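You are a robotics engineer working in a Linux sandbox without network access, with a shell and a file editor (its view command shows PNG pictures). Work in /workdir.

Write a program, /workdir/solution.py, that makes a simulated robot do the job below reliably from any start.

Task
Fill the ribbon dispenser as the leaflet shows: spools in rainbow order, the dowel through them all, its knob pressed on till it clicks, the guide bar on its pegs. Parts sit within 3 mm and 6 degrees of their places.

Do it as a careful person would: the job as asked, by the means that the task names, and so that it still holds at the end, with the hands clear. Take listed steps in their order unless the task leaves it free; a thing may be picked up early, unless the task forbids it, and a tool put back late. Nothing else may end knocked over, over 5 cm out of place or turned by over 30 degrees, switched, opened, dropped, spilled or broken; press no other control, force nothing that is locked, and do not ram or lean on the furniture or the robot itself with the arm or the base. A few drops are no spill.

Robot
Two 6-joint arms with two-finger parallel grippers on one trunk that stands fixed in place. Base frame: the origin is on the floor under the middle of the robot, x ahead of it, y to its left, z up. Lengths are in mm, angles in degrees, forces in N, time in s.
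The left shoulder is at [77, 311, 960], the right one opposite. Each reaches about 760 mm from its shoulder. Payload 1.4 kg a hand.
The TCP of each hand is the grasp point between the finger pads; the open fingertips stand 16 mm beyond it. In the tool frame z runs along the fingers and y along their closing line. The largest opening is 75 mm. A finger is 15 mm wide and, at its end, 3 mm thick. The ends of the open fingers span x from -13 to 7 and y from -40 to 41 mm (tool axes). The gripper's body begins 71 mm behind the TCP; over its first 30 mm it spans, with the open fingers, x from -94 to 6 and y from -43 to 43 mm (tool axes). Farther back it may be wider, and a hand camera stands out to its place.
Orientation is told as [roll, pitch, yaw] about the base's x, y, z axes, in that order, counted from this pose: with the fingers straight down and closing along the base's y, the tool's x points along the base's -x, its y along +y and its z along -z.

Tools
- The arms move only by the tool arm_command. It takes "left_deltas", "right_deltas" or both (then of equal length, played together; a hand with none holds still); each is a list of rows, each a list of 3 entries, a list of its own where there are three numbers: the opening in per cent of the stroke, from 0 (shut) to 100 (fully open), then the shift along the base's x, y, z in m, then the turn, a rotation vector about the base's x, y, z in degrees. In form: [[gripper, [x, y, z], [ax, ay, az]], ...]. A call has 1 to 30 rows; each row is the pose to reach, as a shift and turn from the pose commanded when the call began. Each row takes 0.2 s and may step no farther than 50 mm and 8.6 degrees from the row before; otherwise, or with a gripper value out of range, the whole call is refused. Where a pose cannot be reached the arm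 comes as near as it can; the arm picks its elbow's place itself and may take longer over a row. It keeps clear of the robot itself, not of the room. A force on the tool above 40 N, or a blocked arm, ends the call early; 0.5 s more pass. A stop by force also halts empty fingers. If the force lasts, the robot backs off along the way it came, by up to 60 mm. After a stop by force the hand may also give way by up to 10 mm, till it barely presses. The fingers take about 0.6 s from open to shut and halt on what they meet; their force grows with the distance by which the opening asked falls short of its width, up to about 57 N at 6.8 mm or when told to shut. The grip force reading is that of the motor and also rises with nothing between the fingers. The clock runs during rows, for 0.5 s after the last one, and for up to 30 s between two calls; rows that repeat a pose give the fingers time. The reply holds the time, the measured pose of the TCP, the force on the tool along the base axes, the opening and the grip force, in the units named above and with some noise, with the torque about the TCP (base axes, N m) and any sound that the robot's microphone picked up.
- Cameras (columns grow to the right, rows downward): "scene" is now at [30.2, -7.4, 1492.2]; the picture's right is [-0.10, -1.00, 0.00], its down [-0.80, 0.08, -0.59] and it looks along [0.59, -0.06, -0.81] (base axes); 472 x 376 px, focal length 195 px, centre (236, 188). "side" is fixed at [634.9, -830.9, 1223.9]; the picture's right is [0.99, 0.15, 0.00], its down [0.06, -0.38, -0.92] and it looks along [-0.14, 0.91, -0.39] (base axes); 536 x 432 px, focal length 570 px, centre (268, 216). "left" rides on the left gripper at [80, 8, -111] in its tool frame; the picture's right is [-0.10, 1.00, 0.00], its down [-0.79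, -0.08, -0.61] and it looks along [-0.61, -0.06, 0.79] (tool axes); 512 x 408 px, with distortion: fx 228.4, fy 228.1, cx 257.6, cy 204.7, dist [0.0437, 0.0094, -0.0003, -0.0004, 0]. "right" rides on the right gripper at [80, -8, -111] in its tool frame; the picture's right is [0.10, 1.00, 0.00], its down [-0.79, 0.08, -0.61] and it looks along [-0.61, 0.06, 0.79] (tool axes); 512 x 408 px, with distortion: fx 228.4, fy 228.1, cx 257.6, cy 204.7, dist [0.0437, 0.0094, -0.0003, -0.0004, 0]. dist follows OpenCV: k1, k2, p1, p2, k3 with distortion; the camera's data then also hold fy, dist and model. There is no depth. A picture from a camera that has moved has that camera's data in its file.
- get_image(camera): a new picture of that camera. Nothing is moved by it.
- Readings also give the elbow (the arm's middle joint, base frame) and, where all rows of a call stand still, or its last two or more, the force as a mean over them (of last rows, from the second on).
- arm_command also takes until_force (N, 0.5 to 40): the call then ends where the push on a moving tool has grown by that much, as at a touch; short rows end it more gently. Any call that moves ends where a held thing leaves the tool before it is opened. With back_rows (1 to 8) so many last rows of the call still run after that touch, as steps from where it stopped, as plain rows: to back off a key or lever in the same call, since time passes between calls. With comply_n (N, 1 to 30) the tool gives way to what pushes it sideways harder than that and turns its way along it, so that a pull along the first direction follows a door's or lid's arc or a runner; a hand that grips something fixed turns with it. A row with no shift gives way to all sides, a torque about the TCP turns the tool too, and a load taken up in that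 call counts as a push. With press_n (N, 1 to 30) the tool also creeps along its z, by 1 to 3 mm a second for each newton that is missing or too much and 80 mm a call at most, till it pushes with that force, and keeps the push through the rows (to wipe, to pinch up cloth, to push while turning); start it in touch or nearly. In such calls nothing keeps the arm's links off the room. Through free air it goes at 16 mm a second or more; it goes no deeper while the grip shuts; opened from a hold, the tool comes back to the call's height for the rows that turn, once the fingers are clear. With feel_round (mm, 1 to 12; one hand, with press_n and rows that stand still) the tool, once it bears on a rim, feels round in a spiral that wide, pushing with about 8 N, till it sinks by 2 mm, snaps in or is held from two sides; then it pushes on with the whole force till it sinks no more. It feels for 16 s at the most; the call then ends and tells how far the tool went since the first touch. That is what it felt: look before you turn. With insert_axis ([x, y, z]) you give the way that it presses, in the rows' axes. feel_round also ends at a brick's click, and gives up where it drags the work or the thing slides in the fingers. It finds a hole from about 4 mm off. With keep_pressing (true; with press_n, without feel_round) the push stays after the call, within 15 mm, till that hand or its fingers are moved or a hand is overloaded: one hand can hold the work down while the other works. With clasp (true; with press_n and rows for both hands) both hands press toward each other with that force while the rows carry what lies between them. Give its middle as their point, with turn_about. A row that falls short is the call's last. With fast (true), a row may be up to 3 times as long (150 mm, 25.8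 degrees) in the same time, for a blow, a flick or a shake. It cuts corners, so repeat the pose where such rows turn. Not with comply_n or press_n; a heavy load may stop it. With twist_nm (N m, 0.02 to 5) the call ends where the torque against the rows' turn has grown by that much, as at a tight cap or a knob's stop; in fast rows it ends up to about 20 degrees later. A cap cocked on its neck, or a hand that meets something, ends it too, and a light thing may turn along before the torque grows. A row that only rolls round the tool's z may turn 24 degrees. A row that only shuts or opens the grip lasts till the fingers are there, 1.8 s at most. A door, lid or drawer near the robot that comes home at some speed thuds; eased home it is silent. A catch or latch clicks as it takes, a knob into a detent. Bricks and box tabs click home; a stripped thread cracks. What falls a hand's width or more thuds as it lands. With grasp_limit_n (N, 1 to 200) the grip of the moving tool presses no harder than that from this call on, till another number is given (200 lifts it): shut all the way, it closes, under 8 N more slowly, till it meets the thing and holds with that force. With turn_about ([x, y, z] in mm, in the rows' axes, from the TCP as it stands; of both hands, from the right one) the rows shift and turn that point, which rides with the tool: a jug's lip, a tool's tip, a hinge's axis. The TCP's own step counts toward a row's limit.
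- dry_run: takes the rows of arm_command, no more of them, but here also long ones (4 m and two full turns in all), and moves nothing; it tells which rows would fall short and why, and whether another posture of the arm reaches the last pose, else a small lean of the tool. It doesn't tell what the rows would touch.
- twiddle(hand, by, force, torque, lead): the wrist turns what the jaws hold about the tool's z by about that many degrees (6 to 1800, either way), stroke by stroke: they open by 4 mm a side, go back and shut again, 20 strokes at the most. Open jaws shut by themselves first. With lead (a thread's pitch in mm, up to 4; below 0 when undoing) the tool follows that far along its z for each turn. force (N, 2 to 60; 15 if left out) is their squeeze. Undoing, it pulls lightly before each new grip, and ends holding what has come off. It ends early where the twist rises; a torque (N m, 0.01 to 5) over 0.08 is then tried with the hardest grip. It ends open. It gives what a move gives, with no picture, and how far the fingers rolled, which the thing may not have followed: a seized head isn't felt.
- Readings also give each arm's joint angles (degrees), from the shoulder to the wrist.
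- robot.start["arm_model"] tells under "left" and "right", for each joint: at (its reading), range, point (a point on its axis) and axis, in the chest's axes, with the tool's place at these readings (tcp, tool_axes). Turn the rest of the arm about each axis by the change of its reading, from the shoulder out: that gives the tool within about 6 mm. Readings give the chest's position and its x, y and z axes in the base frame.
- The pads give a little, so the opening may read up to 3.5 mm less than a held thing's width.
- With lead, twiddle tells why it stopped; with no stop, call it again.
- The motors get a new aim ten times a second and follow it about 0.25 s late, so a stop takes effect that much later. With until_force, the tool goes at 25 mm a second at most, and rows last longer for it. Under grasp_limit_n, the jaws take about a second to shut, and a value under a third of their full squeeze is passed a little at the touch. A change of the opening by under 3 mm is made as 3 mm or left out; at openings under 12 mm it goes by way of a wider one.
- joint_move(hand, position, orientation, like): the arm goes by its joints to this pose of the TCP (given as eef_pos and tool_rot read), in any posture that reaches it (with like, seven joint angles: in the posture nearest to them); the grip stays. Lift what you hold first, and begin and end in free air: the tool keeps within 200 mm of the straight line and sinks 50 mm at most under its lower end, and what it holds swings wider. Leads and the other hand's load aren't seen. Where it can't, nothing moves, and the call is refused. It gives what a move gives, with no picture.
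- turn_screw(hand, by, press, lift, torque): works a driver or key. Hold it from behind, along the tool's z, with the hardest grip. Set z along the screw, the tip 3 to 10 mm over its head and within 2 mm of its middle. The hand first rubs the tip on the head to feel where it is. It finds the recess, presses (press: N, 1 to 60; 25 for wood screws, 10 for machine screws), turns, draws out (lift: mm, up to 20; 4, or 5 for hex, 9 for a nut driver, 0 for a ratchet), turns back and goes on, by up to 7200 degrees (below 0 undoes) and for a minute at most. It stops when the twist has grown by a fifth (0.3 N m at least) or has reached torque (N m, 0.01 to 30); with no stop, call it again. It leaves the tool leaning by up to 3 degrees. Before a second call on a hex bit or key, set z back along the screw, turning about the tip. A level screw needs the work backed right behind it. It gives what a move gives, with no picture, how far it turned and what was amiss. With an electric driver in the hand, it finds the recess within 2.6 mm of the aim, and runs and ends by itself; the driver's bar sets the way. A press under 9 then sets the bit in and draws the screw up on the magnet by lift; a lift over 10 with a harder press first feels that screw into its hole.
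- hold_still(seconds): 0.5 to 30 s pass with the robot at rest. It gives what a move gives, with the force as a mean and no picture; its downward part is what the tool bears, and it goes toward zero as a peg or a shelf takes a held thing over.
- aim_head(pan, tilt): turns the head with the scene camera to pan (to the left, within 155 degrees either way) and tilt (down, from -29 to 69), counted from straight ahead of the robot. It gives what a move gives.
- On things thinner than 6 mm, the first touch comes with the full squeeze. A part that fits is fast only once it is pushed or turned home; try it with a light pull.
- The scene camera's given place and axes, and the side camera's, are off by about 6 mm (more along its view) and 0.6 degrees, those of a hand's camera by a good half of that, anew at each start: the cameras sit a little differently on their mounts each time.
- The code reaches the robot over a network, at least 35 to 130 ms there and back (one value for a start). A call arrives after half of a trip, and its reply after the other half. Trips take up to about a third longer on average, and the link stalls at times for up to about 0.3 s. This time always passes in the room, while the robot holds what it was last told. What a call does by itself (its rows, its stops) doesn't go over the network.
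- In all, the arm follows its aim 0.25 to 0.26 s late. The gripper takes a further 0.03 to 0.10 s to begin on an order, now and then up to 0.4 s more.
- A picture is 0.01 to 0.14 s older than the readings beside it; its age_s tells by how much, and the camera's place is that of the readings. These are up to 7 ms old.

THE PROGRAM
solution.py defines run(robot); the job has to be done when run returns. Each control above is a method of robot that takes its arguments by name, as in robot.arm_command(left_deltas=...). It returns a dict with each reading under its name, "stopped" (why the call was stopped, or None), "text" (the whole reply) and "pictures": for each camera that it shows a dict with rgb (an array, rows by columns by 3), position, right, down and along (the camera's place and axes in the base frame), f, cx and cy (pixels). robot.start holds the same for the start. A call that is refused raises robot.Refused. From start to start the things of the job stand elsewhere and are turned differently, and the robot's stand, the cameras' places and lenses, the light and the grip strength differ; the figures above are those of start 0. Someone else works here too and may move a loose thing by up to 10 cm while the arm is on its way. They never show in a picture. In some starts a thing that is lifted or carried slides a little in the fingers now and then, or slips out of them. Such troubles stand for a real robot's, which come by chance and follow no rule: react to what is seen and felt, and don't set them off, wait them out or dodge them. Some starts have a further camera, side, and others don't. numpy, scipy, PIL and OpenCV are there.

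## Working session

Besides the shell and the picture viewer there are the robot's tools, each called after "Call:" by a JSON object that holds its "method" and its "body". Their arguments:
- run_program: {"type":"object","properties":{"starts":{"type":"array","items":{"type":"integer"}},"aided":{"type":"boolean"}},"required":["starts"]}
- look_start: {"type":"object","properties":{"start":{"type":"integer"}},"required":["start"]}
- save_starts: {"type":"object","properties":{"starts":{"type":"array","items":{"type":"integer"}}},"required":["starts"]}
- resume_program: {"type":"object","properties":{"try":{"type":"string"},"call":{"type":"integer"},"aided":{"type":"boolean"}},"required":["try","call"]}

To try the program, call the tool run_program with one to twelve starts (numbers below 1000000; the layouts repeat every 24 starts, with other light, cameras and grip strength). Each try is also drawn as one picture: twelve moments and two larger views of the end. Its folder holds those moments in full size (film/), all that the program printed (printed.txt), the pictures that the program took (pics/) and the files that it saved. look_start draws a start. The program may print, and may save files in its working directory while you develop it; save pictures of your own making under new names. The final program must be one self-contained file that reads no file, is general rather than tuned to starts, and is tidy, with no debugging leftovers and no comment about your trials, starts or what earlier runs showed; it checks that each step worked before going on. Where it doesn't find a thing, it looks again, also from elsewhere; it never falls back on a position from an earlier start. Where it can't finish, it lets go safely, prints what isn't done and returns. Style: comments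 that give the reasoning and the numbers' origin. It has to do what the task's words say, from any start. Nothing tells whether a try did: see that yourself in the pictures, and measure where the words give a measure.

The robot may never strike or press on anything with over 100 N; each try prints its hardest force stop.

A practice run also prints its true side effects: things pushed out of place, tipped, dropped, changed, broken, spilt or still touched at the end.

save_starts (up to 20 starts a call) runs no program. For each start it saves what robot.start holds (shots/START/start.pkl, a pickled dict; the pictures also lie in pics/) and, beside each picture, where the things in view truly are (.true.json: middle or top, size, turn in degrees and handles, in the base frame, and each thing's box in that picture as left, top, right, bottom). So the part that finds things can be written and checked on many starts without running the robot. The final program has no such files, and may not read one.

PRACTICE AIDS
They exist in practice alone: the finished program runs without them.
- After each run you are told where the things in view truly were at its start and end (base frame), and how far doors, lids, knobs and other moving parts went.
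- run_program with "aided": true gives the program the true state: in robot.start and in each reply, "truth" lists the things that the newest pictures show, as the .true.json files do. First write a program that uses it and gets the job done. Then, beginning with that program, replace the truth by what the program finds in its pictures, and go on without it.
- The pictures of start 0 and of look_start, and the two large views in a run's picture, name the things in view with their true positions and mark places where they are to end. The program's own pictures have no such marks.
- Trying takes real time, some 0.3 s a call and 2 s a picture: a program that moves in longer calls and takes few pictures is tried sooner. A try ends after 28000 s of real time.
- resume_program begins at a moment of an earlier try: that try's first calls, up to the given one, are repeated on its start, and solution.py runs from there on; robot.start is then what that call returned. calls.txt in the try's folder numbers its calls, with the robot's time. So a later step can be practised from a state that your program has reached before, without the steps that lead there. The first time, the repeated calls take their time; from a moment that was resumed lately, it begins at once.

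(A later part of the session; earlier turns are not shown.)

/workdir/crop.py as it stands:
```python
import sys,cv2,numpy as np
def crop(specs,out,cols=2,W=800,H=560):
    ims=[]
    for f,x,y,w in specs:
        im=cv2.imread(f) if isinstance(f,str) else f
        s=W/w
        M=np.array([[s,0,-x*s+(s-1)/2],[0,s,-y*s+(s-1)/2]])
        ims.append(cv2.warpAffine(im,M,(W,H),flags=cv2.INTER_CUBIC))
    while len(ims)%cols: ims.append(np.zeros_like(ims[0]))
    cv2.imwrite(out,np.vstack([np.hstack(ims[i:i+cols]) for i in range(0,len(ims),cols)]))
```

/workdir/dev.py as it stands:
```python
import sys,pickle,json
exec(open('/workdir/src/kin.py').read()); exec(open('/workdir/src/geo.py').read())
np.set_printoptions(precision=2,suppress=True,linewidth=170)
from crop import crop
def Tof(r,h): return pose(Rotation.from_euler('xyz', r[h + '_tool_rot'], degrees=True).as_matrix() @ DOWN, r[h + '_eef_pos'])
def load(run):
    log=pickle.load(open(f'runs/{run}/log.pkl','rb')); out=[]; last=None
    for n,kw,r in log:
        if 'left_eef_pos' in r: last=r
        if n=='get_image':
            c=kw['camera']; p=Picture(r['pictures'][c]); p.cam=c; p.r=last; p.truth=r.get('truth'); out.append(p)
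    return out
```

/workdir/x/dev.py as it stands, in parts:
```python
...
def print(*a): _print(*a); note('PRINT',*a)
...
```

```bash
cd /workdir && cat s/d_world.py | tail -n +251
```

```text
        if not len(keep):
            return points, directions, keep, keep, keep
        rays = picture.rays(np.vstack([uv + pixels * normal for pixels in (-1.6, -0.4, 0.4, 1.6)])) @ camera[:3, :3].T
        depth, paint, owner = (values.reshape(4, -1) for values in cast(camera[:3, 3], rays, scene))
        steps = norm(np.diff(CHROMA[paint], axis=0))
        keep = (steps[[0, 2]].max(0) < 0.35 * steps[1]) & (paint != PAINT['black']).all(0)
        keep &= (depth[1:3].min(0) > norm(apply(place, points)) - 4) & (owner[1:3] == name).any(0)
        outward = np.where((owner[1] != owner[2]), np.where(owner[1] == name, 1, -1), np.trunc(np.clip((depth[2] - depth[1]) / 4, -1, 1)))
        return points[keep], directions[keep], paint[1, keep], paint[2, keep], outward[keep]

    def sight(self, picture, name, place, prior):
        """Fits the part's edges, starting from a place that is right to a few pixels."""
        for reach in (4, 2):
            points, directions, before, after, outward = self.probes(picture, name, *self.scene_as_if(picture.hand, name, place))
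            if len(points) < 10:
                return Sighting(place, np.zeros((6, 6)), np.zeros(6), 0, len(points))
            # A strong colour bleeds into a weak one and a bright part into its ground, by some 0.2 pixels;
            # and the part may be 0.1 mm stouter or slimmer than its model.
            biases = np.c_[0.2 * np.sign(norm(CHROMA[before]) - norm(CHROMA[after])), 0.15 * outward,
                           0.1 * outward * picture.matrix[0, 0] / apply(place, points)[:, 2]]
            for reach in (reach, reach - 0.5):
                uv, normal = picture.across(apply(place, points), directions @ place[:3, :3].T)
                offset, found = picture.paint_edges(uv, normal, before, after, reach)
                place, information, pull, offs = self.fit(picture, place, prior, points[found], (uv + offset[:, None] * normal)[found],
                                                          normal[found], reach / 3, biases[found])
        return Sighting(place, information, pull, (np.abs(offs) < 0.9).sum() / len(points), len(points))

    def match_colours(self, picture, name, place, covariance, scene, rounds=(400, 150, 150, 100)):
        """Draws places from a prior, ever nearer to those where the part's colours and the mat around it
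        fit the picture. Returns the best place and its misfit."""
        camera = scene[name][1] @ inv(place)
        box = picture.project(apply(place, SHAPES[name].corners))
        pitch = max(1.0, np.sqrt(np.prod(np.minimum(np.ptp(box, axis=0), 300) + 12) / 2000))
        uv = picture.grid(pitch, box.min(0) - 6, box.max(0) + 6)
        if uv.size < 50:
            return place, 1
        rays = picture.rays(uv)
        depth, paint, owner = cast(camera[:3, 3], rays @ camera[:3, :3].T, {key: scene[key] for key in scene if key not in SIDE})
        own = np.isin(owner, [key for key in scene if name in (key, self.carrier(key))])
        near = cv2.dilate(own.reshape(uv.shape[:2]).astype(np.uint8), np.ones((2 * int(4 / pitch) + 3,) * 2)).ravel() > 0
        if own.sum() < 10:
            return place, 1
        depth = np.where(own, depth, np.median(depth[own]))
        # The lens blurs neighbouring paints into each other, so there the colour is less certain.
        crisp = CHROMA[paint].reshape(*uv.shape[:2], 2)
        mixed, squares = (cv2.GaussianBlur(values, (0, 0), max(1.1 / pitch, 0.5)).reshape(-1, 2) for values in (crisp, crisp ** 2))
        room = 0.4 * np.sqrt(np.abs(squares - mixed ** 2).sum(1))
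        groups = [own & (paint == p) for p in np.unique(paint[own])] + [near & ~own]
        picked = np.concatenate([self.random.choice(np.flatnonzero(group), int(np.clip(250 * group.sum() / near.sum(), 10, 70)))
                                 for group in groups if group.sum() > 3])
        points = apply(inv(place), rays[picked] * depth[picked, None])
        root, best, width = np.linalg.cholesky(covariance + 1e-6 * np.eye(6)), np.zeros((1, 6)), 1.2
        for count in rounds:
            draws = np.vstack([best, best[self.random.integers(len(best), size=count)] + width * self.random.normal(size=(count, 6))])
            misfit = picture.misfit(picture.project(apply(place @ twist(draws @ root.T), points)), mixed[picked], room[picked]).mean(1)
            order = np.argsort(misfit + 0.002 * norm(draws) ** 2)
            best, width = draws[order[:6]], width / 2.7
        return place @ twist(root @ best[0]), misfit[order[0]]

    def expected(self, hand, name):
        """The part's place in the camera's frame and its covariance, with room for a nudge."""
        place, J = self.in_camera(hand, name)
        return place, J @ self.P @ J.T + spread(0.5, 60 / np.ptp(SHAPES[name].corners, axis=0).max())

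    def accept(self, hand, name, sighting):
        x, P, surprise = self.learn(hand, name, sighting)
        if surprise > 25:
            self.nudge(name, 3, 3)
            x, P, surprise = self.learn(hand, name, sighting)
        self.x, self.P = x, P

    def follow(self, picture, name):
        """Looks for a part about where it should be."""
        place, covariance = prior = self.expected(picture.hand, name)
        corners = SHAPES[name].corners
        if picture.sees(apply(place, corners)).sum() < 3 or norm(place[:3, 3]) > 750:
            return Sighting(place, None, None, 0, 0)
        draws = twist(self.random.multivariate_normal(np.zeros(6), covariance, 20))
        if np.median(norm(picture.project(apply(place @ draws, corners)) - picture.project(apply(place, corners)))) > 2.5:
            place = self.match_colours(picture, name, place, covariance, self.scene())[0]
        return self.sight(picture, name, place, prior)

    def fork(self):
        world = copy.copy(self)
        for field in ('x', 'P', 'q', 'opening', 'parts', 'beds', 'bedded', 'misses'):
            setattr(world, field, getattr(self, field).copy())
        return world

    def follow_further(self, picture, name, poor, by=0):
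        """The part fits poorly where it should be. Has it been pushed, has it slid in the fingers, or is it
        so far further along its length?"""
        world, (carrier, place) = self.fork(), self.parts[name]
        world.parts[name] = carrier, place @ shift(by * X)
        world.nudge(name, *((3, 2) if by else (6, 8)))
        sighting = world.follow(picture, name)
        if sighting.count < fewest(name) or sighting.share <= max(poor.share + 0.12, 0.5):
            return poor
        self.P, self.parts = world.P, world.parts
        return sighting

    def suppose(self, name, lie, T):
        """A copy of the world in which the part lies in that way, near T or anywhere else on the table."""
        world = self.fork()
        mm, degrees = LIES[kind(name)][lie][2:4]
        world.put(name, 'table', T, along(T, spread([150, 150, mm], [degrees, degrees, 30])))
        if lie == 0 and name in BEDS and name not in self.beds:
            world.bedded.add(name)
        return world

    def guesses(self, picture, name, lies):
        """The part laid on each patch of its paint, in each way: misfit, lie, place and its covariance."""
        (paint, least, most), camera = MARKS[name], self.camera(picture.hand)
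        own = [name, *([name + ' bed'] if name in self.bedded else [])]
        others = {key: value for key, value in self.scene().items() if key not in own and self.carrier(key) != name}
        for middle, area in zip(*picture.blobs(paint)):
            sight = picture.rays(middle)[0]
            ray = camera[:3, :3] @ sight
            far = (TABLE_Z + 20 - camera[2, 3]) / min(ray[2], -1e-3)
            if not (0 < far < 650 and ray[2] < -0.35 and least < area * (far / picture.matrix[0, 0]) ** 2 * sight[2] ** 3 < most):
                continue
            rays = picture.rays(middle + 3 * np.array([[0, 0], [1, 1], [1, -1], [-1, 1], [-1, -1]])) @ camera[:3, :3].T
            _, seen, owner = cast(camera[:3, 3], rays, others)
            if ((seen == PAINT[paint]) & (owner != 'knob')).sum() > 2 or area < 20:
                continue
            for lie in lies:
                rotation, height, _, _, headings = LIES[kind(name)][lie]
                where = camera[:3, 3] + ray * (TABLE_Z + max(height, 10) - camera[2, 3]) / ray[2]
                T = turn(rotation, [*where[:2], TABLE_Z + height])
                world = self.suppose(name, lie, T)
                near = {key: value for key, value in others.items() if norm(value[1][:3, 3] - where) < 90 and key != 'knob'}
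                group = {key: (shape, inv(T) @ place) for key, (shape, place) in world.scene().items() if key not in others}
                # What the patch tells: the part is about on its ray, and has about the heading tried.
                spin = np.outer(Z, Z) / (0.6 * (headings[-1] - headings[len(headings) - 2]) + 0.1) ** 2
                told = np.block([[(np.eye(3) - np.outer(ray, ray)) / {'cradle': 25, 'bar': 20, 'spool': 9}.get(kind(name), 3) ** 2, 0 * spin], [0 * spin, spin]])
                doubt = np.linalg.inv(np.linalg.inv(along(inv(T), world.expected(picture.hand, name)[1])) + told)
                for heading in headings:
                    T = pose(turn(heading * Z)[:3, :3] @ turn(rotation)[:3, :3], T[:3, 3])
                    scene = {key: (shape, T @ place) for key, (shape, place) in group.items()}
                    place, misfit = self.match_colours(picture, name, inv(camera) @ T, along(T, doubt), {**near, **scene}, (80, 40))
                    yield misfit + 0.03 * lie, lie, T, place, along(T, doubt)

    def discover(self, picture, name, lies):
        """Looks for a part anywhere on the table."""
        best, score = None, 0.6
        for misfit, lie, T, place, doubt in sorted(self.guesses(picture, name, lies), key=lambda guess: guess[0])[:3]:
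            if misfit > 0.6:
                break
            self.glimpses.setdefault(name, T[:3, 3])
            world = self.suppose(name, lie, T)
            for share in (0.5, 0.1):
                scene = world.scene_as_if(picture.hand, name, place)[1]
                place, misfit = self.match_colours(picture, name, place, share * doubt, scene, (150, 100, 80))
            sighting = world.sight(picture, name, place, world.expected(picture.hand, name))
            if misfit < 0.33 and sighting.count >= {'knob': 14, 'spool': 25}.get(kind(name), 50) and sighting.share > 0.6 and sighting.share + 0.4 - misfit > score:
                best, score = (world, sighting), sighting.share + 0.4 - misfit
        if best:
            self.become(best[0])
            del self.glimpses[name]
            self.accept(picture.hand, name, best[1])
            # From afar the dowel's head passes for the knob.
            if name == 'dowel' and self.knows('knob') and norm(self.between('dowel', 'knob')[:3, 3]) < 20:
                self.lose('knob')
        return bool(best)

    def try_knob(self, picture, lie):
        """A copy of the world in which the knob lies so, and how well that fits. Its hole shows as a spot
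        that is half as bright as the face around it."""
        world, T = self.fork(), moved(lie, [*self.pose('knob')[:2, 3], TABLE_Z + 10.5])
        world.put('knob', 'table', T, along(T, spread([5, 5, 0.5], [0.2, 0.2, 7])))
        sighting = world.follow(picture, 'knob')
        if sighting.share > 0.3:
            world.accept(picture.hand, 'knob', sighting)
        facing = -unit(sighting.place[:3, 3]) @ sighting.place[:3, 0]
        rings = np.multiply.outer([2.5, 7], turns(X, range(0, 360, 30))[:, :3, 1]) + 10 * np.sign(facing) * X
        spot, face = sample(picture.light, picture.project(apply(sighting.place, rings)))
        dark = np.percentile(spot, 25) < 0.75 * np.median(face)
        return world, sighting.share + 0.4 * (facing if dark else min(-facing, 0))

    def become(self, world):
        vars(self).update(vars(world))

    def fit_fingers(self, picture):
        """The outline of the open fingers tells how the camera sits on the hand."""
        a, b = FINGER_OUTLINE[:-1], FINGER_OUTLINE[1:]
        points = np.vstack([a + (b - a) * t for t in (0.2, 0.5, 0.8)]) + self.opening[picture.hand] / 2 * Y
        points, directions = np.vstack([points, points * [1, -1, 1]]), np.tile(unit(b - a), (3, 1))
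        directions = np.vstack([directions, directions * [-1, 1, -1]])
        place, J = self.in_camera(picture.hand, picture.hand)
        prior = place, J @ self.P @ J.T + spread(0.3, 0.2)
        for reach in (10, 6, 3, 2):
            uv, normal = picture.across(apply(place, points), directions @ place[:3, :3].T)
            offset, found = picture.finger_edges(uv, normal, reach)
            place, information, pull, offs = self.fit(picture, place, prior, points[found], (uv + offset[:, None] * normal)[found],
                                                      normal[found], reach / 3, np.zeros((found.sum(), 1)))
        if (np.abs(offs) < 0.9).sum() > 0.75 * len(points):
            # The outline's own errors are the same in every picture, so each counts for little.
            self.x, self.P, _ = self.learn(picture.hand, picture.hand, Sighting(place, information / 4, pull / 4, 1, len(offs)))
            return True
        return False

    def develop(self, picture):
        """Marks what the gripper hides, and takes the camera's colour cast from its black."""
        hand, uv = picture.hand, picture.grid(3)
        lens = self.lens(hand)
        seen = cast(lens[:3, 3] + 2000 * Z, picture.rays(uv) @ lens[:3, :3].T, {hand: (self.gripper(hand), shift(2000 * Z))})[2]
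        gripper = (seen == hand).reshape(uv.shape[:2]).astype(np.uint8)
        inner, outer = (change(gripper, np.ones((size, size))).repeat(3, 0).repeat(3, 1)[:picture.size[1], :picture.size[0]] > 0
                        for change, size in ((cv2.erode, 3), (cv2.dilate, 9)))
        black = np.median(picture.rgb[inner], 0) + 0.5
        self.casts[hand].append(black / black.mean())
        picture.balance(GRIPPER_TINT / np.mean(self.casts[hand], 0), black.mean(), inner, outer)

    def study(self, picture, wanted=()):
        """Learns all that a picture shows, and returns the names of the parts that it was sure of.
        Those that are wanted are also looked for in the ways in which a fallen part may lie."""
        hand, seen = picture.hand, set()
        if not self.load(hand) and self.opening[hand] > 30:
            self.fit_fingers(picture)
        self.develop(picture)
        for name in filter(self.knows, SHAPES):
            self.nudge(name, 0.05, 0.03)
            sighting = self.follow(picture, name)
            if sighting.count >= fewest(name) and sighting.share < 0.7 and (name in wanted or self.carrier(name) in SIDE):
                sighting = self.follow_further(picture, name, sighting)
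            for by in (-28, 28):  # the bar's labels repeat, so its fit may be off by one of them
                if name == 'bar' and self.carrier(name) == 'table' and sighting.count >= 50 and sighting.share < 0.85:
                    sighting = self.follow_further(picture, name, sighting, by)
            if sighting.count >= fewest(name) and sighting.share > 0.5:
                self.accept(hand, name, sighting)
                self.misses[name] = 0
                seen.add(name)
            elif sighting.count >= 25 and sighting.share < 0.35 and self.carrier(name) == 'table':
                self.misses[name] += 1
        for name in SHAPES:
            if name not in seen and self.carrier(name) not in SIDE and (name in wanted or self.misses[name] or name not in self.parts):
                if self.discover(picture, name, range(len(LIES[kind(name)]) if name in wanted else 1)):
                    seen.add(name)
        return seen
```

```bash
cd /workdir && sleep 400; cat /tmp/fA.log /tmp/fB.log | cut -c1-200
```

```text
--- layout 1407
dowel [1.1 0. ] at 368s
knob [0. 0.] at 462s
bar [2. 0.] at 528s
The dispenser is filled.
sim 551s real 91s calls 245 wall 130
--- layout 1315
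dowel [1.1 0. ] at 334s
knob [0. 0.] at 427s
bar [2. 0.] at 489s
The dispenser is filled.
sim 499s real 70s calls 221 wall 67
--- layout 208
dowel [1.1 0. ] at 372s
knob [0. 0.] at 460s
bar [2. 0.] at 522s
The dispenser is filled.
sim 531s real 75s calls 238 wall 55
--- layout 710
dowel [1.1 0. ] at 377s
knob [0. 0.] at 472s
bar [2. 0.] at 526s
The dispenser is filled.
sim 533s real 71s calls 236 wall 72
--- layout 507
dowel [1.1 0. ] at 370s
knob [0. 0.] at 467s
bar [2. 0.] at 530s
The dispenser is filled.
sim 538s real 92s calls 243 wall 105
--- layout 207
dowel [1.1 0. ] at 348s
knob [0. 0.] at 504s
bar [2. 0.] at 607s
The dispenser is filled.
sim 618s real 106s calls 284 wall 126
--- layout 1820
dowel [1.1 0. ] at 347s
knob [0. 0.] at 439s
bar [2. 0.] at 493s
The dispenser is filled.
sim 500s real 74s calls 232 wall 80
--- layout 2118
dowel [1.1 0. ] at 358s
knob [0. 0.] at 560s
bar [2. 0.] at 649s
The dispenser is filled.
sim 661s real 129s calls 305 wall 36
--- layout 1814
dowel [1.1 0. ] at 339s
knob [0. 0.] at 434s
bar [2. 0.] at 489s
The dispenser is filled.
sim 496s real 70s calls 231 wall 96
```

```bash
cd /workdir && python3 - <<'E'
import glob,re,collections,ast
src={f:open(f).read() for f in sorted(glob.glob('s/*.py'))}
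allsrc=''.join(src.values())
print(collections.Counter((len(l)//10*10) for l in allsrc.split('\n') if len(l)>=100))
t=ast.parse(allsrc)
names=[n.name for n in ast.walk(t) if isinstance(n,(ast.FunctionDef,ast.ClassDef))]
names+=[x.id for n in t.body if isinstance(n,ast.Assign) for tg in n.targets for x in ast.walk(tg) if isinstance(x,ast.Name)]
used=collections.Counter([n.id for n in ast.walk(t) if isinstance(n,ast.Name) and isinstance(n.ctx,ast.Load)]+[n.attr for n in ast.walk(t) if isinstance(n,ast.Attribute) and isinstance(n.ctx,ast.Load)])
print([n for n in names if not used[n]])
print({n.attr for n in ast.walk(t) if isinstance(n,ast.Attribute) and isinstance(n.ctx,ast.Store) and not used[n.attr]})
for f in ast.walk(t):
    if isinstance(f,ast.FunctionDef):
        st={n.id for n in ast.walk(f) if isinstance(n,ast.Name) and isinstance(n.ctx,ast.Store)}|{a.arg for a in f.args.args}
        ld={n.id for n in ast.walk(f) if isinstance(n,ast.Name) and isinstance(n.ctx,ast.Load)}
        if st-ld-{'_','self'}: print(f.name,st-ld-{'_','self'})
E
python3 -c "import black" ; python3 -c "import pyflakes"; python3 -c "import yapf"; python3 --version; cat ed.py; cat x/dev.py | head -90
```

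```text
Counter({100: 178, 110: 107, 120: 52, 130: 29, 140: 4, 160: 2, 150: 1})
['run', '__init__', '__init__', '__init__', '__init__', '__init__', '__init__', '__init__', '__init__', '__init__', '__init__']
set()
balls {'hand'}
Python 3.13.15
def sub(f,*pairs):
    f='/workdir/'+f; s=open(f).read(); pairs=[pairs] if isinstance(pairs[0],str) else pairs
    for a,b in pairs:
        assert s.count(a)==1,(f,a,s.count(a)); s=s.replace(a,b)
    open(f,'w').write(s)
def between(f,a,b,new):
    f='/workdir/'+f; s=open(f).read(); assert s.count(a)==1,(a,s.count(a)); i=s.index(a); j=s.index(b,i+1) if b else len(s)
    open(f,'w').write(s[:i]+new+s[j:])
import pickle,time,traceback,os,zlib,base64
np.set_printoptions(precision=2,suppress=True,linewidth=190)
NAMES={'dispenser cradle':'cradle','guide bar':'bar','end knob':'knob','spool dowel':'dowel',**{c+' satin spool':c for c in RAINBOW}}
class Logged:
    def __init__(s,robot):
        s.r=robot; s.start=robot.start; s.Refused=robot.Refused; s.log=[]; s.n=0; s.clock=0; s.truth={}
    def __getattr__(s,n):
        def f(**kw):
            r=getattr(s.r,n)(**kw); s.n+=1; s.clock=r.get('clock',s.clock)
            s.truth.update({NAMES[t['name']]:t for t in r.get('truth',[]) if t['name'] in NAMES})
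            s.log.append((s.n,n,kw,{k:v for k,v in r.items() if k!='pictures'})); 
            odd=[l for l in r['text'].split('\n') if l.strip() and not l.startswith(('clock','left','right','chest','head pan'))]
            odd=[l for l in odd if not l.startswith('stops so far')]+[l for l in r['text'].split('\n') if 'out of reach' in l]
            if n=='arm_command' and odd: note('  REPLY',odd)
            return r
        return f
LOG=[]; LOOKS=[]; STATE={}; T0=time.time()
def note(*a):
    R=STATE['robot']; LOG.append('%3d %5.0fs '%(R.n,R.clock)+' '.join(str(x) for x in a))
def world_state(w): return copy.deepcopy({k:v for k,v in vars(w).items()})
def job_state():
    job=STATE.get('job')
    return copy.deepcopy({'rig':{k:getattr(job.rig,k) for k in('aim','adrift','grip')},'job':{k:v for k,v in vars(job).items() if k not in('world','rig','room','planner')}}) if job else {}
def checkpoint(job,tag):
    st={'world':world_state(job.world),'room':{k:v for k,v in vars(job.room).items() if k!='world'},'rig':{k:v for k,v in vars(job.rig).items() if k not in('world','robot','pictures','reply')},
        'job':{k:v for k,v in vars(job).items() if k not in('world','rig','room','planner')},'n':STATE['robot'].n}
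    pickle.dump(st,open(f'cp_{tag}.pkl','wb')); note('CHECKPOINT',tag)
def restore(robot,st):
    job=Job.__new__(Job); w=World.__new__(World); vars(w).update(st['world'])
    job.world=w; job.rig=Rig.__new__(Rig); vars(job.rig).update(st['rig'],world=w,robot=robot,pictures={},reply=robot.start)
    job.room=Room.__new__(Room); vars(job.room).update(st['room'],world=w); job.planner=Planner(job.room); vars(job).update(st['job']); robot.n=st['n']
    return job
_study=World.study; _accept=World.accept; ACC=[]
def accept(w,hand,name,s):
    ACC.append('%s %.2f/%d%s'%(name[:3],s.share,s.count,'' if (k:=w.learn(hand,name,s)[2])<15 else ' !%.0f'%k)); _accept(w,hand,name,s)
def study(w,p,wanted=()):
    ACC.clear(); raw=p.rgb.astype(np.uint8); t=time.time(); before=world_state(w); seen=_study(w,p,wanted)
    note('look#%d'%len(LOOKS),p.hand[0],wanted or '',', '.join(ACC),*['MISS '+n for n in wanted if n not in seen],*['m:%s%d'%(n,k) for n,k in w.misses.items() if k],'(%.1fs)'%(time.time()-t))
    LOOKS.append(dict(hand=p.hand,png=cv2.imencode('.png',raw)[1],matrix=p.matrix,dist=p.dist,before=before,after=world_state(w),wanted=wanted,truth=dict(STATE['robot'].truth),n=STATE['robot'].n,**job_state())); return seen
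World.study=study; World.accept=accept
def traced(cls,name,after=None):
    f=getattr(cls,name)
    def g(s,*a,**k):
        if not after: note(name,*[x for x in a if isinstance(x,(str,int,float,list))])
        r=f(s,*a,**k)
        if after: note(name,*after(s,r,*a,**k))
        return r
    setattr(cls,name,g)
def terr(w,hand,T):
    e=twist_of(inv(T)@w.tool(hand)); return [hand[0],'err',(T[:3,:3]@e[:3]).round(1),'%.1f°'%norm(e[3:])]
for n in 'search inspect approach close_on let_go fetch park set_down swing grip_dowel squeeze'.split(): traced(Job,n)
traced(Job,'slide',lambda s,r,hand,T,*a,**k: terr(s.world,hand,T)+['F',s.rig.force(hand)])
traced(Rig,'shake',lambda s,r,hand,q,*a,**k: [hand[0],'dq',(s.world.q[hand]-q).round(2),(tool_at(hand,s.world.q[hand])-tool_at(hand,q))[:3,3].round(1)])
traced(Rig,'set_grip',lambda s,r,hand,o,**k: [hand[0],o,'->',r])
traced(Job,'seat_for',lambda s,r,hand,*a: [name:=s.world.load(hand),'held',twist_of(s.world.between(hand,name))[:3].round(1),'axis',s.world.between(hand,name)[:3,0].round(2),'seat',r[:3,3].round(0)])
_print=print
def print(*a): _print(*a); note('PRINT',*a)
def run(robot):
    robot=Logged(robot); STATE['robot']=robot; job=None
    try:
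        job=restore(robot,pickle.loads(zlib.decompress(base64.b85decode(RESUME)))) if RESUME else Job(robot)
        STATE['job']=job; experiment(job,robot)
    except Exception: print(traceback.format_exc())
    finally:
        if job: checkpoint(job,'end')
        open('log.txt','w').write('\n'.join(LOG)+'\n'); pickle.dump(LOOKS,open('looks.pkl','wb')); pickle.dump(robot.log,open('log.pkl','wb')); pickle.dump(MOVES,open('moves.pkl','wb'))
        _print('real %.0fs, %d looks, %d calls'%(time.time()-T0,len(LOOKS),robot.n))
MOVES=[]; _command=Rig.command
def command(s,aims,ways,**k):
    r=_command(s,aims,ways,**k); w=s.world
    for h in ways:
        MOVES.append(dict(n=STATE['robot'].n,hand=h,cmd=joints_at(h,aims[h][-1]),rows=len(aims[h]),way=ways[h],q=w.q[h].copy(),load=w.load(h),held=w.between(h,w.load(h)) if w.load(h) else None,path=joints_at(h,aims[h])))
    return r
Rig.command=command
def loadstate(s,hand):
    w=s.world; n=w.load(hand); D=w.between('cradle',n); t=STATE['robot'].truth; out=[n,'at',(apply(D,DOWEL_TIP*X*(n=='dowel'))-HOMES[n][:3,3]+206*X*(n=='dowel')).round(1)]
    if n in t and 'cradle' in t:
        C=turn(t['cradle']['yaw']*Z,[*t['cradle']['centre'][:2],740]); out+=['TRUE',(apply(inv(C),t[n]['centre'])-HOMES[n][:3,3]+(98*X if n=='dowel' else 0)).round(1)]
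    return out
traced(Job,'knob_out',lambda s,r,hand: ['%.1f'%r,*loadstate(s,hand)])
traced(Job,'hook',lambda s,r,hand,*a,**k: [hand[0],*loadstate(s,hand)])
traced(Job,'hang_bar',lambda s,r,hand,*a,**k: [hand[0],*loadstate(s,hand)])
traced(Job,'work_in',lambda s,r,hand,*a,**k: [hand[0],*loadstate(s,hand)])
traced(Job,'rub',lambda s,r,hand,T,p,push,stroke,asides: [hand[0],'stroke',stroke.round(1),asides,*loadstate(s,hand)])
def fitstate(job,r,eye,name,point,*a):
    w=job.world; D=w.between('cradle',name); t=STATE['robot'].truth; out=[name,'out %.1f'%(D[0,3]-HOMES[name][0,3]),'org',(D[:3,3]-HOMES[name][:3,3])[1:].round(1),'tip',(apply(D,point)-HOMES[name][:3,3])[1:].round(1),'sd',np.sqrt(np.diag(job.doubt_in_cradle(name,point))).round(2),'cradle',w.pose('cradle')[:2,3].round(1)]
    if name in t and 'cradle' in t:
        C=turn(t['cradle']['yaw']*Z,[*t['cradle']['centre'][:2],740]); out+=['TRUE',(apply(inv(C),t[name]['centre'])-HOMES[name][:3,3]+(98*X if name=='dowel' else 0)).round(1)]
    return out
traced(Job,'watch',fitstate)Traceback (most recent call last):
  File "<string>", line 1, in <module>
    import black
ModuleNotFoundError: No module named 'black'
Traceback (most recent call last):
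  File "<string>", line 1, in <module>
    import pyflakes
ModuleNotFoundError: No module named 'pyflakes'
Traceback (most recent call last):
  File "<string>", line 1, in <module>
    import yapf
ModuleNotFoundError: No module named 'yapf'
```

```bash
cd /workdir && cp -r s old/s_022 && awk 'length>120{print FILENAME":"FNR":"$0}' s/*.py | sed 's#^s/\(.\)_[a-z]*.py#\1#'
```

```text
a:119:LENS = {hand: turn(5.6 * side * Z, [80.3, 8 * side, -111.1]) @ turn(-37.75 * Y) @ turn(90 * Z) for hand, side in SIDE.items()}
b:218:FINGER_OUTLINE = np.array([[-44.2, 0, -40], [-31.6, 0, -20], [-19.3, 0, 0], [-10.3, 0, 10], [-7, 0.3, 15.6], [2, 1.2, 18.3],
b:242:    balls += [*itertools.product([5], (-42, 42), (-72, -100), [5]), *itertools.product([-92], range(-42, 43, 21), (-58, -79, -100), [5])]
c:42:        self.matrix = np.array([[data['f'], 0, data['cx'] - 0.5], [0, data.get('fy', data['f']), data['cy'] - 0.5], [0, 0, 1]])
c:51:        bent = np.stack([x * grow + 2 * p1 * x * y + p2 * (r2 + 2 * x * x), y * grow + p1 * (r2 + 2 * y * y) + 2 * p2 * x * y], -1)
c:100:        change = np.c_[CHROMA[after] - CHROMA[before], 0.07 * (1.0 * (before == PAINT['hole']) - (after == PAINT['hole']))]
d:6:        'spool': [((0, 0, 0), 34, 0.7, 0.7, range(0, 180, 30)), ((0, 0, 0), 29, 4, 3, range(0, 180, 30)), ((0, 90, 0), 11.1, 2, 3, [0])],
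d:9:        'knob': [((0, 90, 0), 10, 0.3, 0.2, [0]), ((0, -90, 0), 10, 0.3, 0.2, [0]), ((0, 0, 0), 11, 0.5, 0.2, range(0, 360, 45))]}
d:10:KNOB_LIES = turn(np.array([90 * Y, -90 * Y, *np.outer(range(0, 360, 20), Z)]))  # finely; the first is as it is delivered
d:12:MARKS = {'cradle': ('white', 1200, 22000), 'bar': ('pink', 600, 7000), 'dowel': ('teal', 120, 900), 'knob': ('teal', 120, 900),
d:71:        offset, sag, slack, hang, drift = (x[..., self.at[hand, name]] for name in ('offset', 'sag', 'slack', 'hang', 'drift'))
d:147:            self.add_doubt(name, along(self.parts[name][1], spread([mm, mm / 20, mm], [degrees / 20, degrees, degrees / 20])))
d:200:        capped = np.linalg.inv(np.eye(6) + sighting.information @ (floor + np.outer(ray, ray) * (0.2 * far / size) ** 2))
d:221:            offs = [((picture.project(apply(place, points + d)) - targets) * normals).sum(1) for d in (0, *0.01 * np.eye(3))]
d:226:            weighted = rows.T * weight - (shared @ rows).T @ np.linalg.solve(shared @ biases + np.eye(len(shared)), shared)
d:230:            place = place @ twist(-np.linalg.solve(information + stiffness, pull + stiffness @ twist_of(inv(mean) @ place)))
d:258:        outward = np.where((owner[1] != owner[2]), np.where(owner[1] == name, 1, -1), np.trunc(np.clip((depth[2] - depth[1]) / 4, -1, 1)))
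d:264:            points, directions, before, after, outward = self.probes(picture, name, *self.scene_as_if(picture.hand, name, place))
d:274:                place, information, pull, offs = self.fit(picture, place, prior, points[found], (uv + offset[:, None] * normal)[found],
d:288:        depth, paint, owner = cast(camera[:3, 3], rays @ camera[:3, :3].T, {key: scene[key] for key in scene if key not in SIDE})
d:290:        near = cv2.dilate(own.reshape(uv.shape[:2]).astype(np.uint8), np.ones((2 * int(4 / pitch) + 3,) * 2)).ravel() > 0
d:296:        mixed, squares = (cv2.GaussianBlur(values, (0, 0), max(1.1 / pitch, 0.5)).reshape(-1, 2) for values in (crisp, crisp ** 2))
d:299:        picked = np.concatenate([self.random.choice(np.flatnonzero(group), int(np.clip(250 * group.sum() / near.sum(), 10, 70)))
d:304:            draws = np.vstack([best, best[self.random.integers(len(best), size=count)] + width * self.random.normal(size=(count, 6))])
d:305:            misfit = picture.misfit(picture.project(apply(place @ twist(draws @ root.T), points)), mixed[picked], room[picked]).mean(1)
d:329:        if np.median(norm(picture.project(apply(place @ draws, corners)) - picture.project(apply(place, corners)))) > 2.5:
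d:369:            if not (0 < far < 650 and ray[2] < -0.35 and least < area * (far / picture.matrix[0, 0]) ** 2 * sight[2] ** 3 < most):
d:380:                near = {key: value for key, value in others.items() if norm(value[1][:3, 3] - where) < 90 and key != 'knob'}
d:381:                group = {key: (shape, inv(T) @ place) for key, (shape, place) in world.scene().items() if key not in others}
d:384:                told = np.block([[(np.eye(3) - np.outer(ray, ray)) / {'cradle': 25, 'bar': 20, 'spool': 9}.get(kind(name), 3) ** 2, 0 * spin], [0 * spin, spin]])
d:389:                    place, misfit = self.match_colours(picture, name, inv(camera) @ T, along(T, doubt), {**near, **scene}, (80, 40))
d:404:            if misfit < 0.33 and sighting.count >= {'knob': 14, 'spool': 25}.get(kind(name), 50) and sighting.share > 0.6 and sighting.share + 0.4 - misfit > score:
d:443:            place, information, pull, offs = self.fit(picture, place, prior, points[found], (uv + offset[:, None] * normal)[found],
d:447:            self.x, self.P, _ = self.learn(picture.hand, picture.hand, Sighting(place, information / 4, pull / 4, 1, len(offs)))
d:455:        seen = cast(lens[:3, 3] + 2000 * Z, picture.rays(uv) @ lens[:3, :3].T, {hand: (self.gripper(hand), shift(2000 * Z))})[2]
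d:457:        inner, outer = (change(gripper, np.ones((size, size))).repeat(3, 0).repeat(3, 1)[:picture.size[1], :picture.size[0]] > 0
d:473:            if sighting.count >= fewest(name) and sighting.share < 0.7 and (name in wanted or self.carrier(name) in SIDE):
d:485:            if name not in seen and self.carrier(name) not in SIDE and (name in wanted or self.misses[name] or name not in self.parts):
e:42:        return np.array(list(itertools.accumulate(steps, lambda way, step: np.clip(way + step, -1, 1), initial=self.world.way[hand]))[1:])
e:50:            rows[hand + '_deltas'] = [[100 * self.grip[hand] / STROKE, a.tolist(), b.tolist()] for a, b in zip(shifts, spins)]
e:96:        swings = np.outer([1, -0.9, 0.8, -0.7, 0.6, -0.5, 0.45, -0.4, 0.35, -0.3, 0.2, -0.1, 0, 0], [0.6, 0.8, -1.2, 1, 0.8, 0.8])
e:105:            aims[hand], ways[hand] = tool_at(hand, self.bearing(hand, path) + LAG * way + self.effort(hand, path, point, forces)), way[-1]
f:15:    return np.stack([apply(moves[..., link, :, :], FOOT[hand] + [x, 0, z]) for link, x, heights in levels for z in heights], -2)
f:47:        more = [(points[:, None] + low * ring - 20 * Z).reshape(-1, 3), (points[:, None] + high * ring + 70 * Z).reshape(-1, 3)]
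f:80:        return np.min([shape.distance(apply(inv(place), points), 80).min(-1) for key, (shape, place) in self.world.scene().items()
f:117:            gaps += [norm(arm - centre) - 1.5 * size - 75 for i, (centre, size) in enumerate(zip(theirs, sizes)) if size or i % 11 == 0]
f:133:            return np.clip(world.readings_for(hand, moved(T, by * Z + unit(FOOT[hand] - T[:3, 3]) * [by / 3, by / 3, 0])), LOW, HIGH)
f:152:                change = world.random.normal(0, world.random.choice([4, 10, 25]), (3, 6)) * (world.random.random((3, 1)) < 0.6)
g:5:    return functools.reduce(lambda a, b: (a[:, None] @ b).reshape(-1, 4, 4), (np.reshape(stack, (-1, 4, 4)) for stack in stacks))
g:31:                    *(pinches(10, [(x, 0, 0)], range(-45, 46, 15), [(-3, 8), (-3, 11)], 0.2) for x in (-24, -62, -85, -110))],
g:144:            gap = np.min([room.spacing(name, T), *(8 + BERTH.distance(apply(inv(berth) @ T, SHAPES[name].skin[::4])).min(1) for berth in berths)], 0)
g:160:                best, value = max((best, value), (places[i], min(ratings[i], max(again, -2 * DETOUR)) - costs[i]), key=lambda pair: pair[1])
g:176:                swings.append((0.06 + 0.0006 * (norm((T - cradle)[:3, 3]) + abs(degrees)) + 0.08 * self.bar_in_way(way), T))
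g:185:                    rating = min(rating, 0.23, planner.settings(hand, 'knob', GRASPS['knob'][0], [OTHER[hand], *ignore])[0].max())
g:194:        return world.knows('bar') and SHAPES['cradle'].distance(apply(inv(way) @ world.pose('bar'), SHAPES['bar'].skin)).min() < 12
h:4:SPOTS = np.array([(x, y, TABLE_Z + 20.0) for x in range(0, 800, 30) for y in range(-600, 900, 30) if x > 170 or abs(y) > 450])
h:135:        self.feel_through(hand, touching, point, [(count, row(end, push=push)) for count, end in zip([4, 6, 1, 6, 1, 6], ends)] + [(3, row(push=push))])
h:146:        poised, landed, caught = row(-4 * ahead - 3.5 * drag, tilt), row(-3.5 * drag, tilt, push), row(ahead + 4 * drag, tilt, push + drag)
h:148:        self.feel_through(hand, touching, point, [(5, poised), (4, landed), (1, landed), (9, caught), (2, caught), (7, straight)])
h:205:        for hand, target in itertools.product(self.free_hands(), world.random.choice(SPOTS, 4, p=weights / weights.sum())):
h:214:                gain = (clear * (distance < 1.25 * far) * steep) @ weights * ((centres[..., 2] - radii).min(1) > TABLE_Z + 110)
h:237:            shares = [group.mean(1) for group in np.split(clear, np.cumsum([len(group) for group in groups[:-1]], dtype=int), 1)]
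h:245:                    rated[some] = worth[some] - sum(0.1 * np.maximum(24 - room.clearance_at(hand, q[some]), 0) for room in rooms)
h:249:        q, worth = best_of(np.vstack([world.q[hand], PARKED[hand], self.room.views(hand, points.mean(0), near - 30, near + 170)]), 8)
h:319:            return self.room.clearance(hand, np.array([goal(back) for back in (0, 20, 50)]), opening, None, [name], 6.0).min()
h:352:        world.put(name, hand, world.tool(hand) @ place, along(place, lever @ spread([1.5, 0.3, 1.5], [0.6, 2, 0.6]) @ lever.T))
i:33:        ratings, seats = self.planner.settings(hand, self.world.load(hand), self.planner.present_grasp(hand), [OTHER[hand]], 2, turning)
i:46:                (self.leave_dowel if self.world.load(hand) == 'dowel' and self.engagement(hand) > 120 else self.set_down)(hand)
i:91:            seen = [self.study(self.rig.picture(hand), ('cradle', name)) for hand in [eye, OTHER[eye]][:1 + (worth < 0.3)]]
i:104:        aside = sum(min([34] + [side * (wall - slot) for wall in walls if side * (wall - slot) > 0]) * side for side in (-1, 1)) / 2
i:127:        world.put(name, 'cradle', moved(world.pose(name), (HOMES[name] - world.between('cradle', name))[2, 3] * Z), spread(2, 4))
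i:142:                return shift(-BORE) @ inv(world.pose('cradle', state)) @ world.pose('dowel', state) @ shift((x - 102 - out) * X)
i:196:        nod = [(count, row(before - by * X, tilt * Y, -0.5 * X)) for count, by, tilt in ((4, 2.5, -1.2), (11, 4, 1.2), (11, 5.5, -1.2), (3, 7, 0))]
i:206:        for to, catch in ((near - 6, near), (125, None), (75, None), (26, None), (far + 5, None), (far - 6, far), (0, None)):
i:219:                    self.slide(hand, self.carrying(hand, moved(seat, (to or -1) * X)), min(2 + (before - to) / 8, 8), 15)
i:226:        world.put('dowel', 'cradle', world.pose('cradle') @ moved(HOMES['dowel'], [out, 0, -SINK]), spread([1.5, 0.3, 0.3], 0.15 if out < 9 else 1))
i:237:                ratings, poses = self.planner.takings(hand, 'dowel', grasps, [OTHER[hand]] * (not push), then, force, ease)
i:283:            self.go(hand, paced(hand, self.path_through(hand, arc(world.pose('cradle'), target, 20) @ held), 8, 2.5), 30)
i:287:            world.put('cradle', 'table', turn(turn_of(T) * Z, [*T[:2, 3], TABLE_Z]), spread([3, 3, 0.05], [0.02, 0.02, 3]))
i:347:            self.watch(other, name, 10 * X, [12 * X, 7 * X + 11 * seat[2, :3]], [[-102, 11, 41], [-87, 11, 68], [-30, 11, 65]], [])
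i:374:        rocking = [(2, row(-(3 + i / 2) * Z, (-1) ** i * (1 - i / 10) * np.array([3, 0.7, 0.7]), -1.5 * Z)) for i in range(8)]
i:386:            self.watch(OTHER[hand], name, holes[0], [[x, 0, 10] for x in (-80, -50, 50, 80)], [[x, 11, 68] for x in (-87, 0, 87)],
i:442:                {'spool': self.lay_spool, 'dowel': self.thread_dowel, 'knob': self.press_knob, 'bar': self.set_bar}[kind(name)](name)
```

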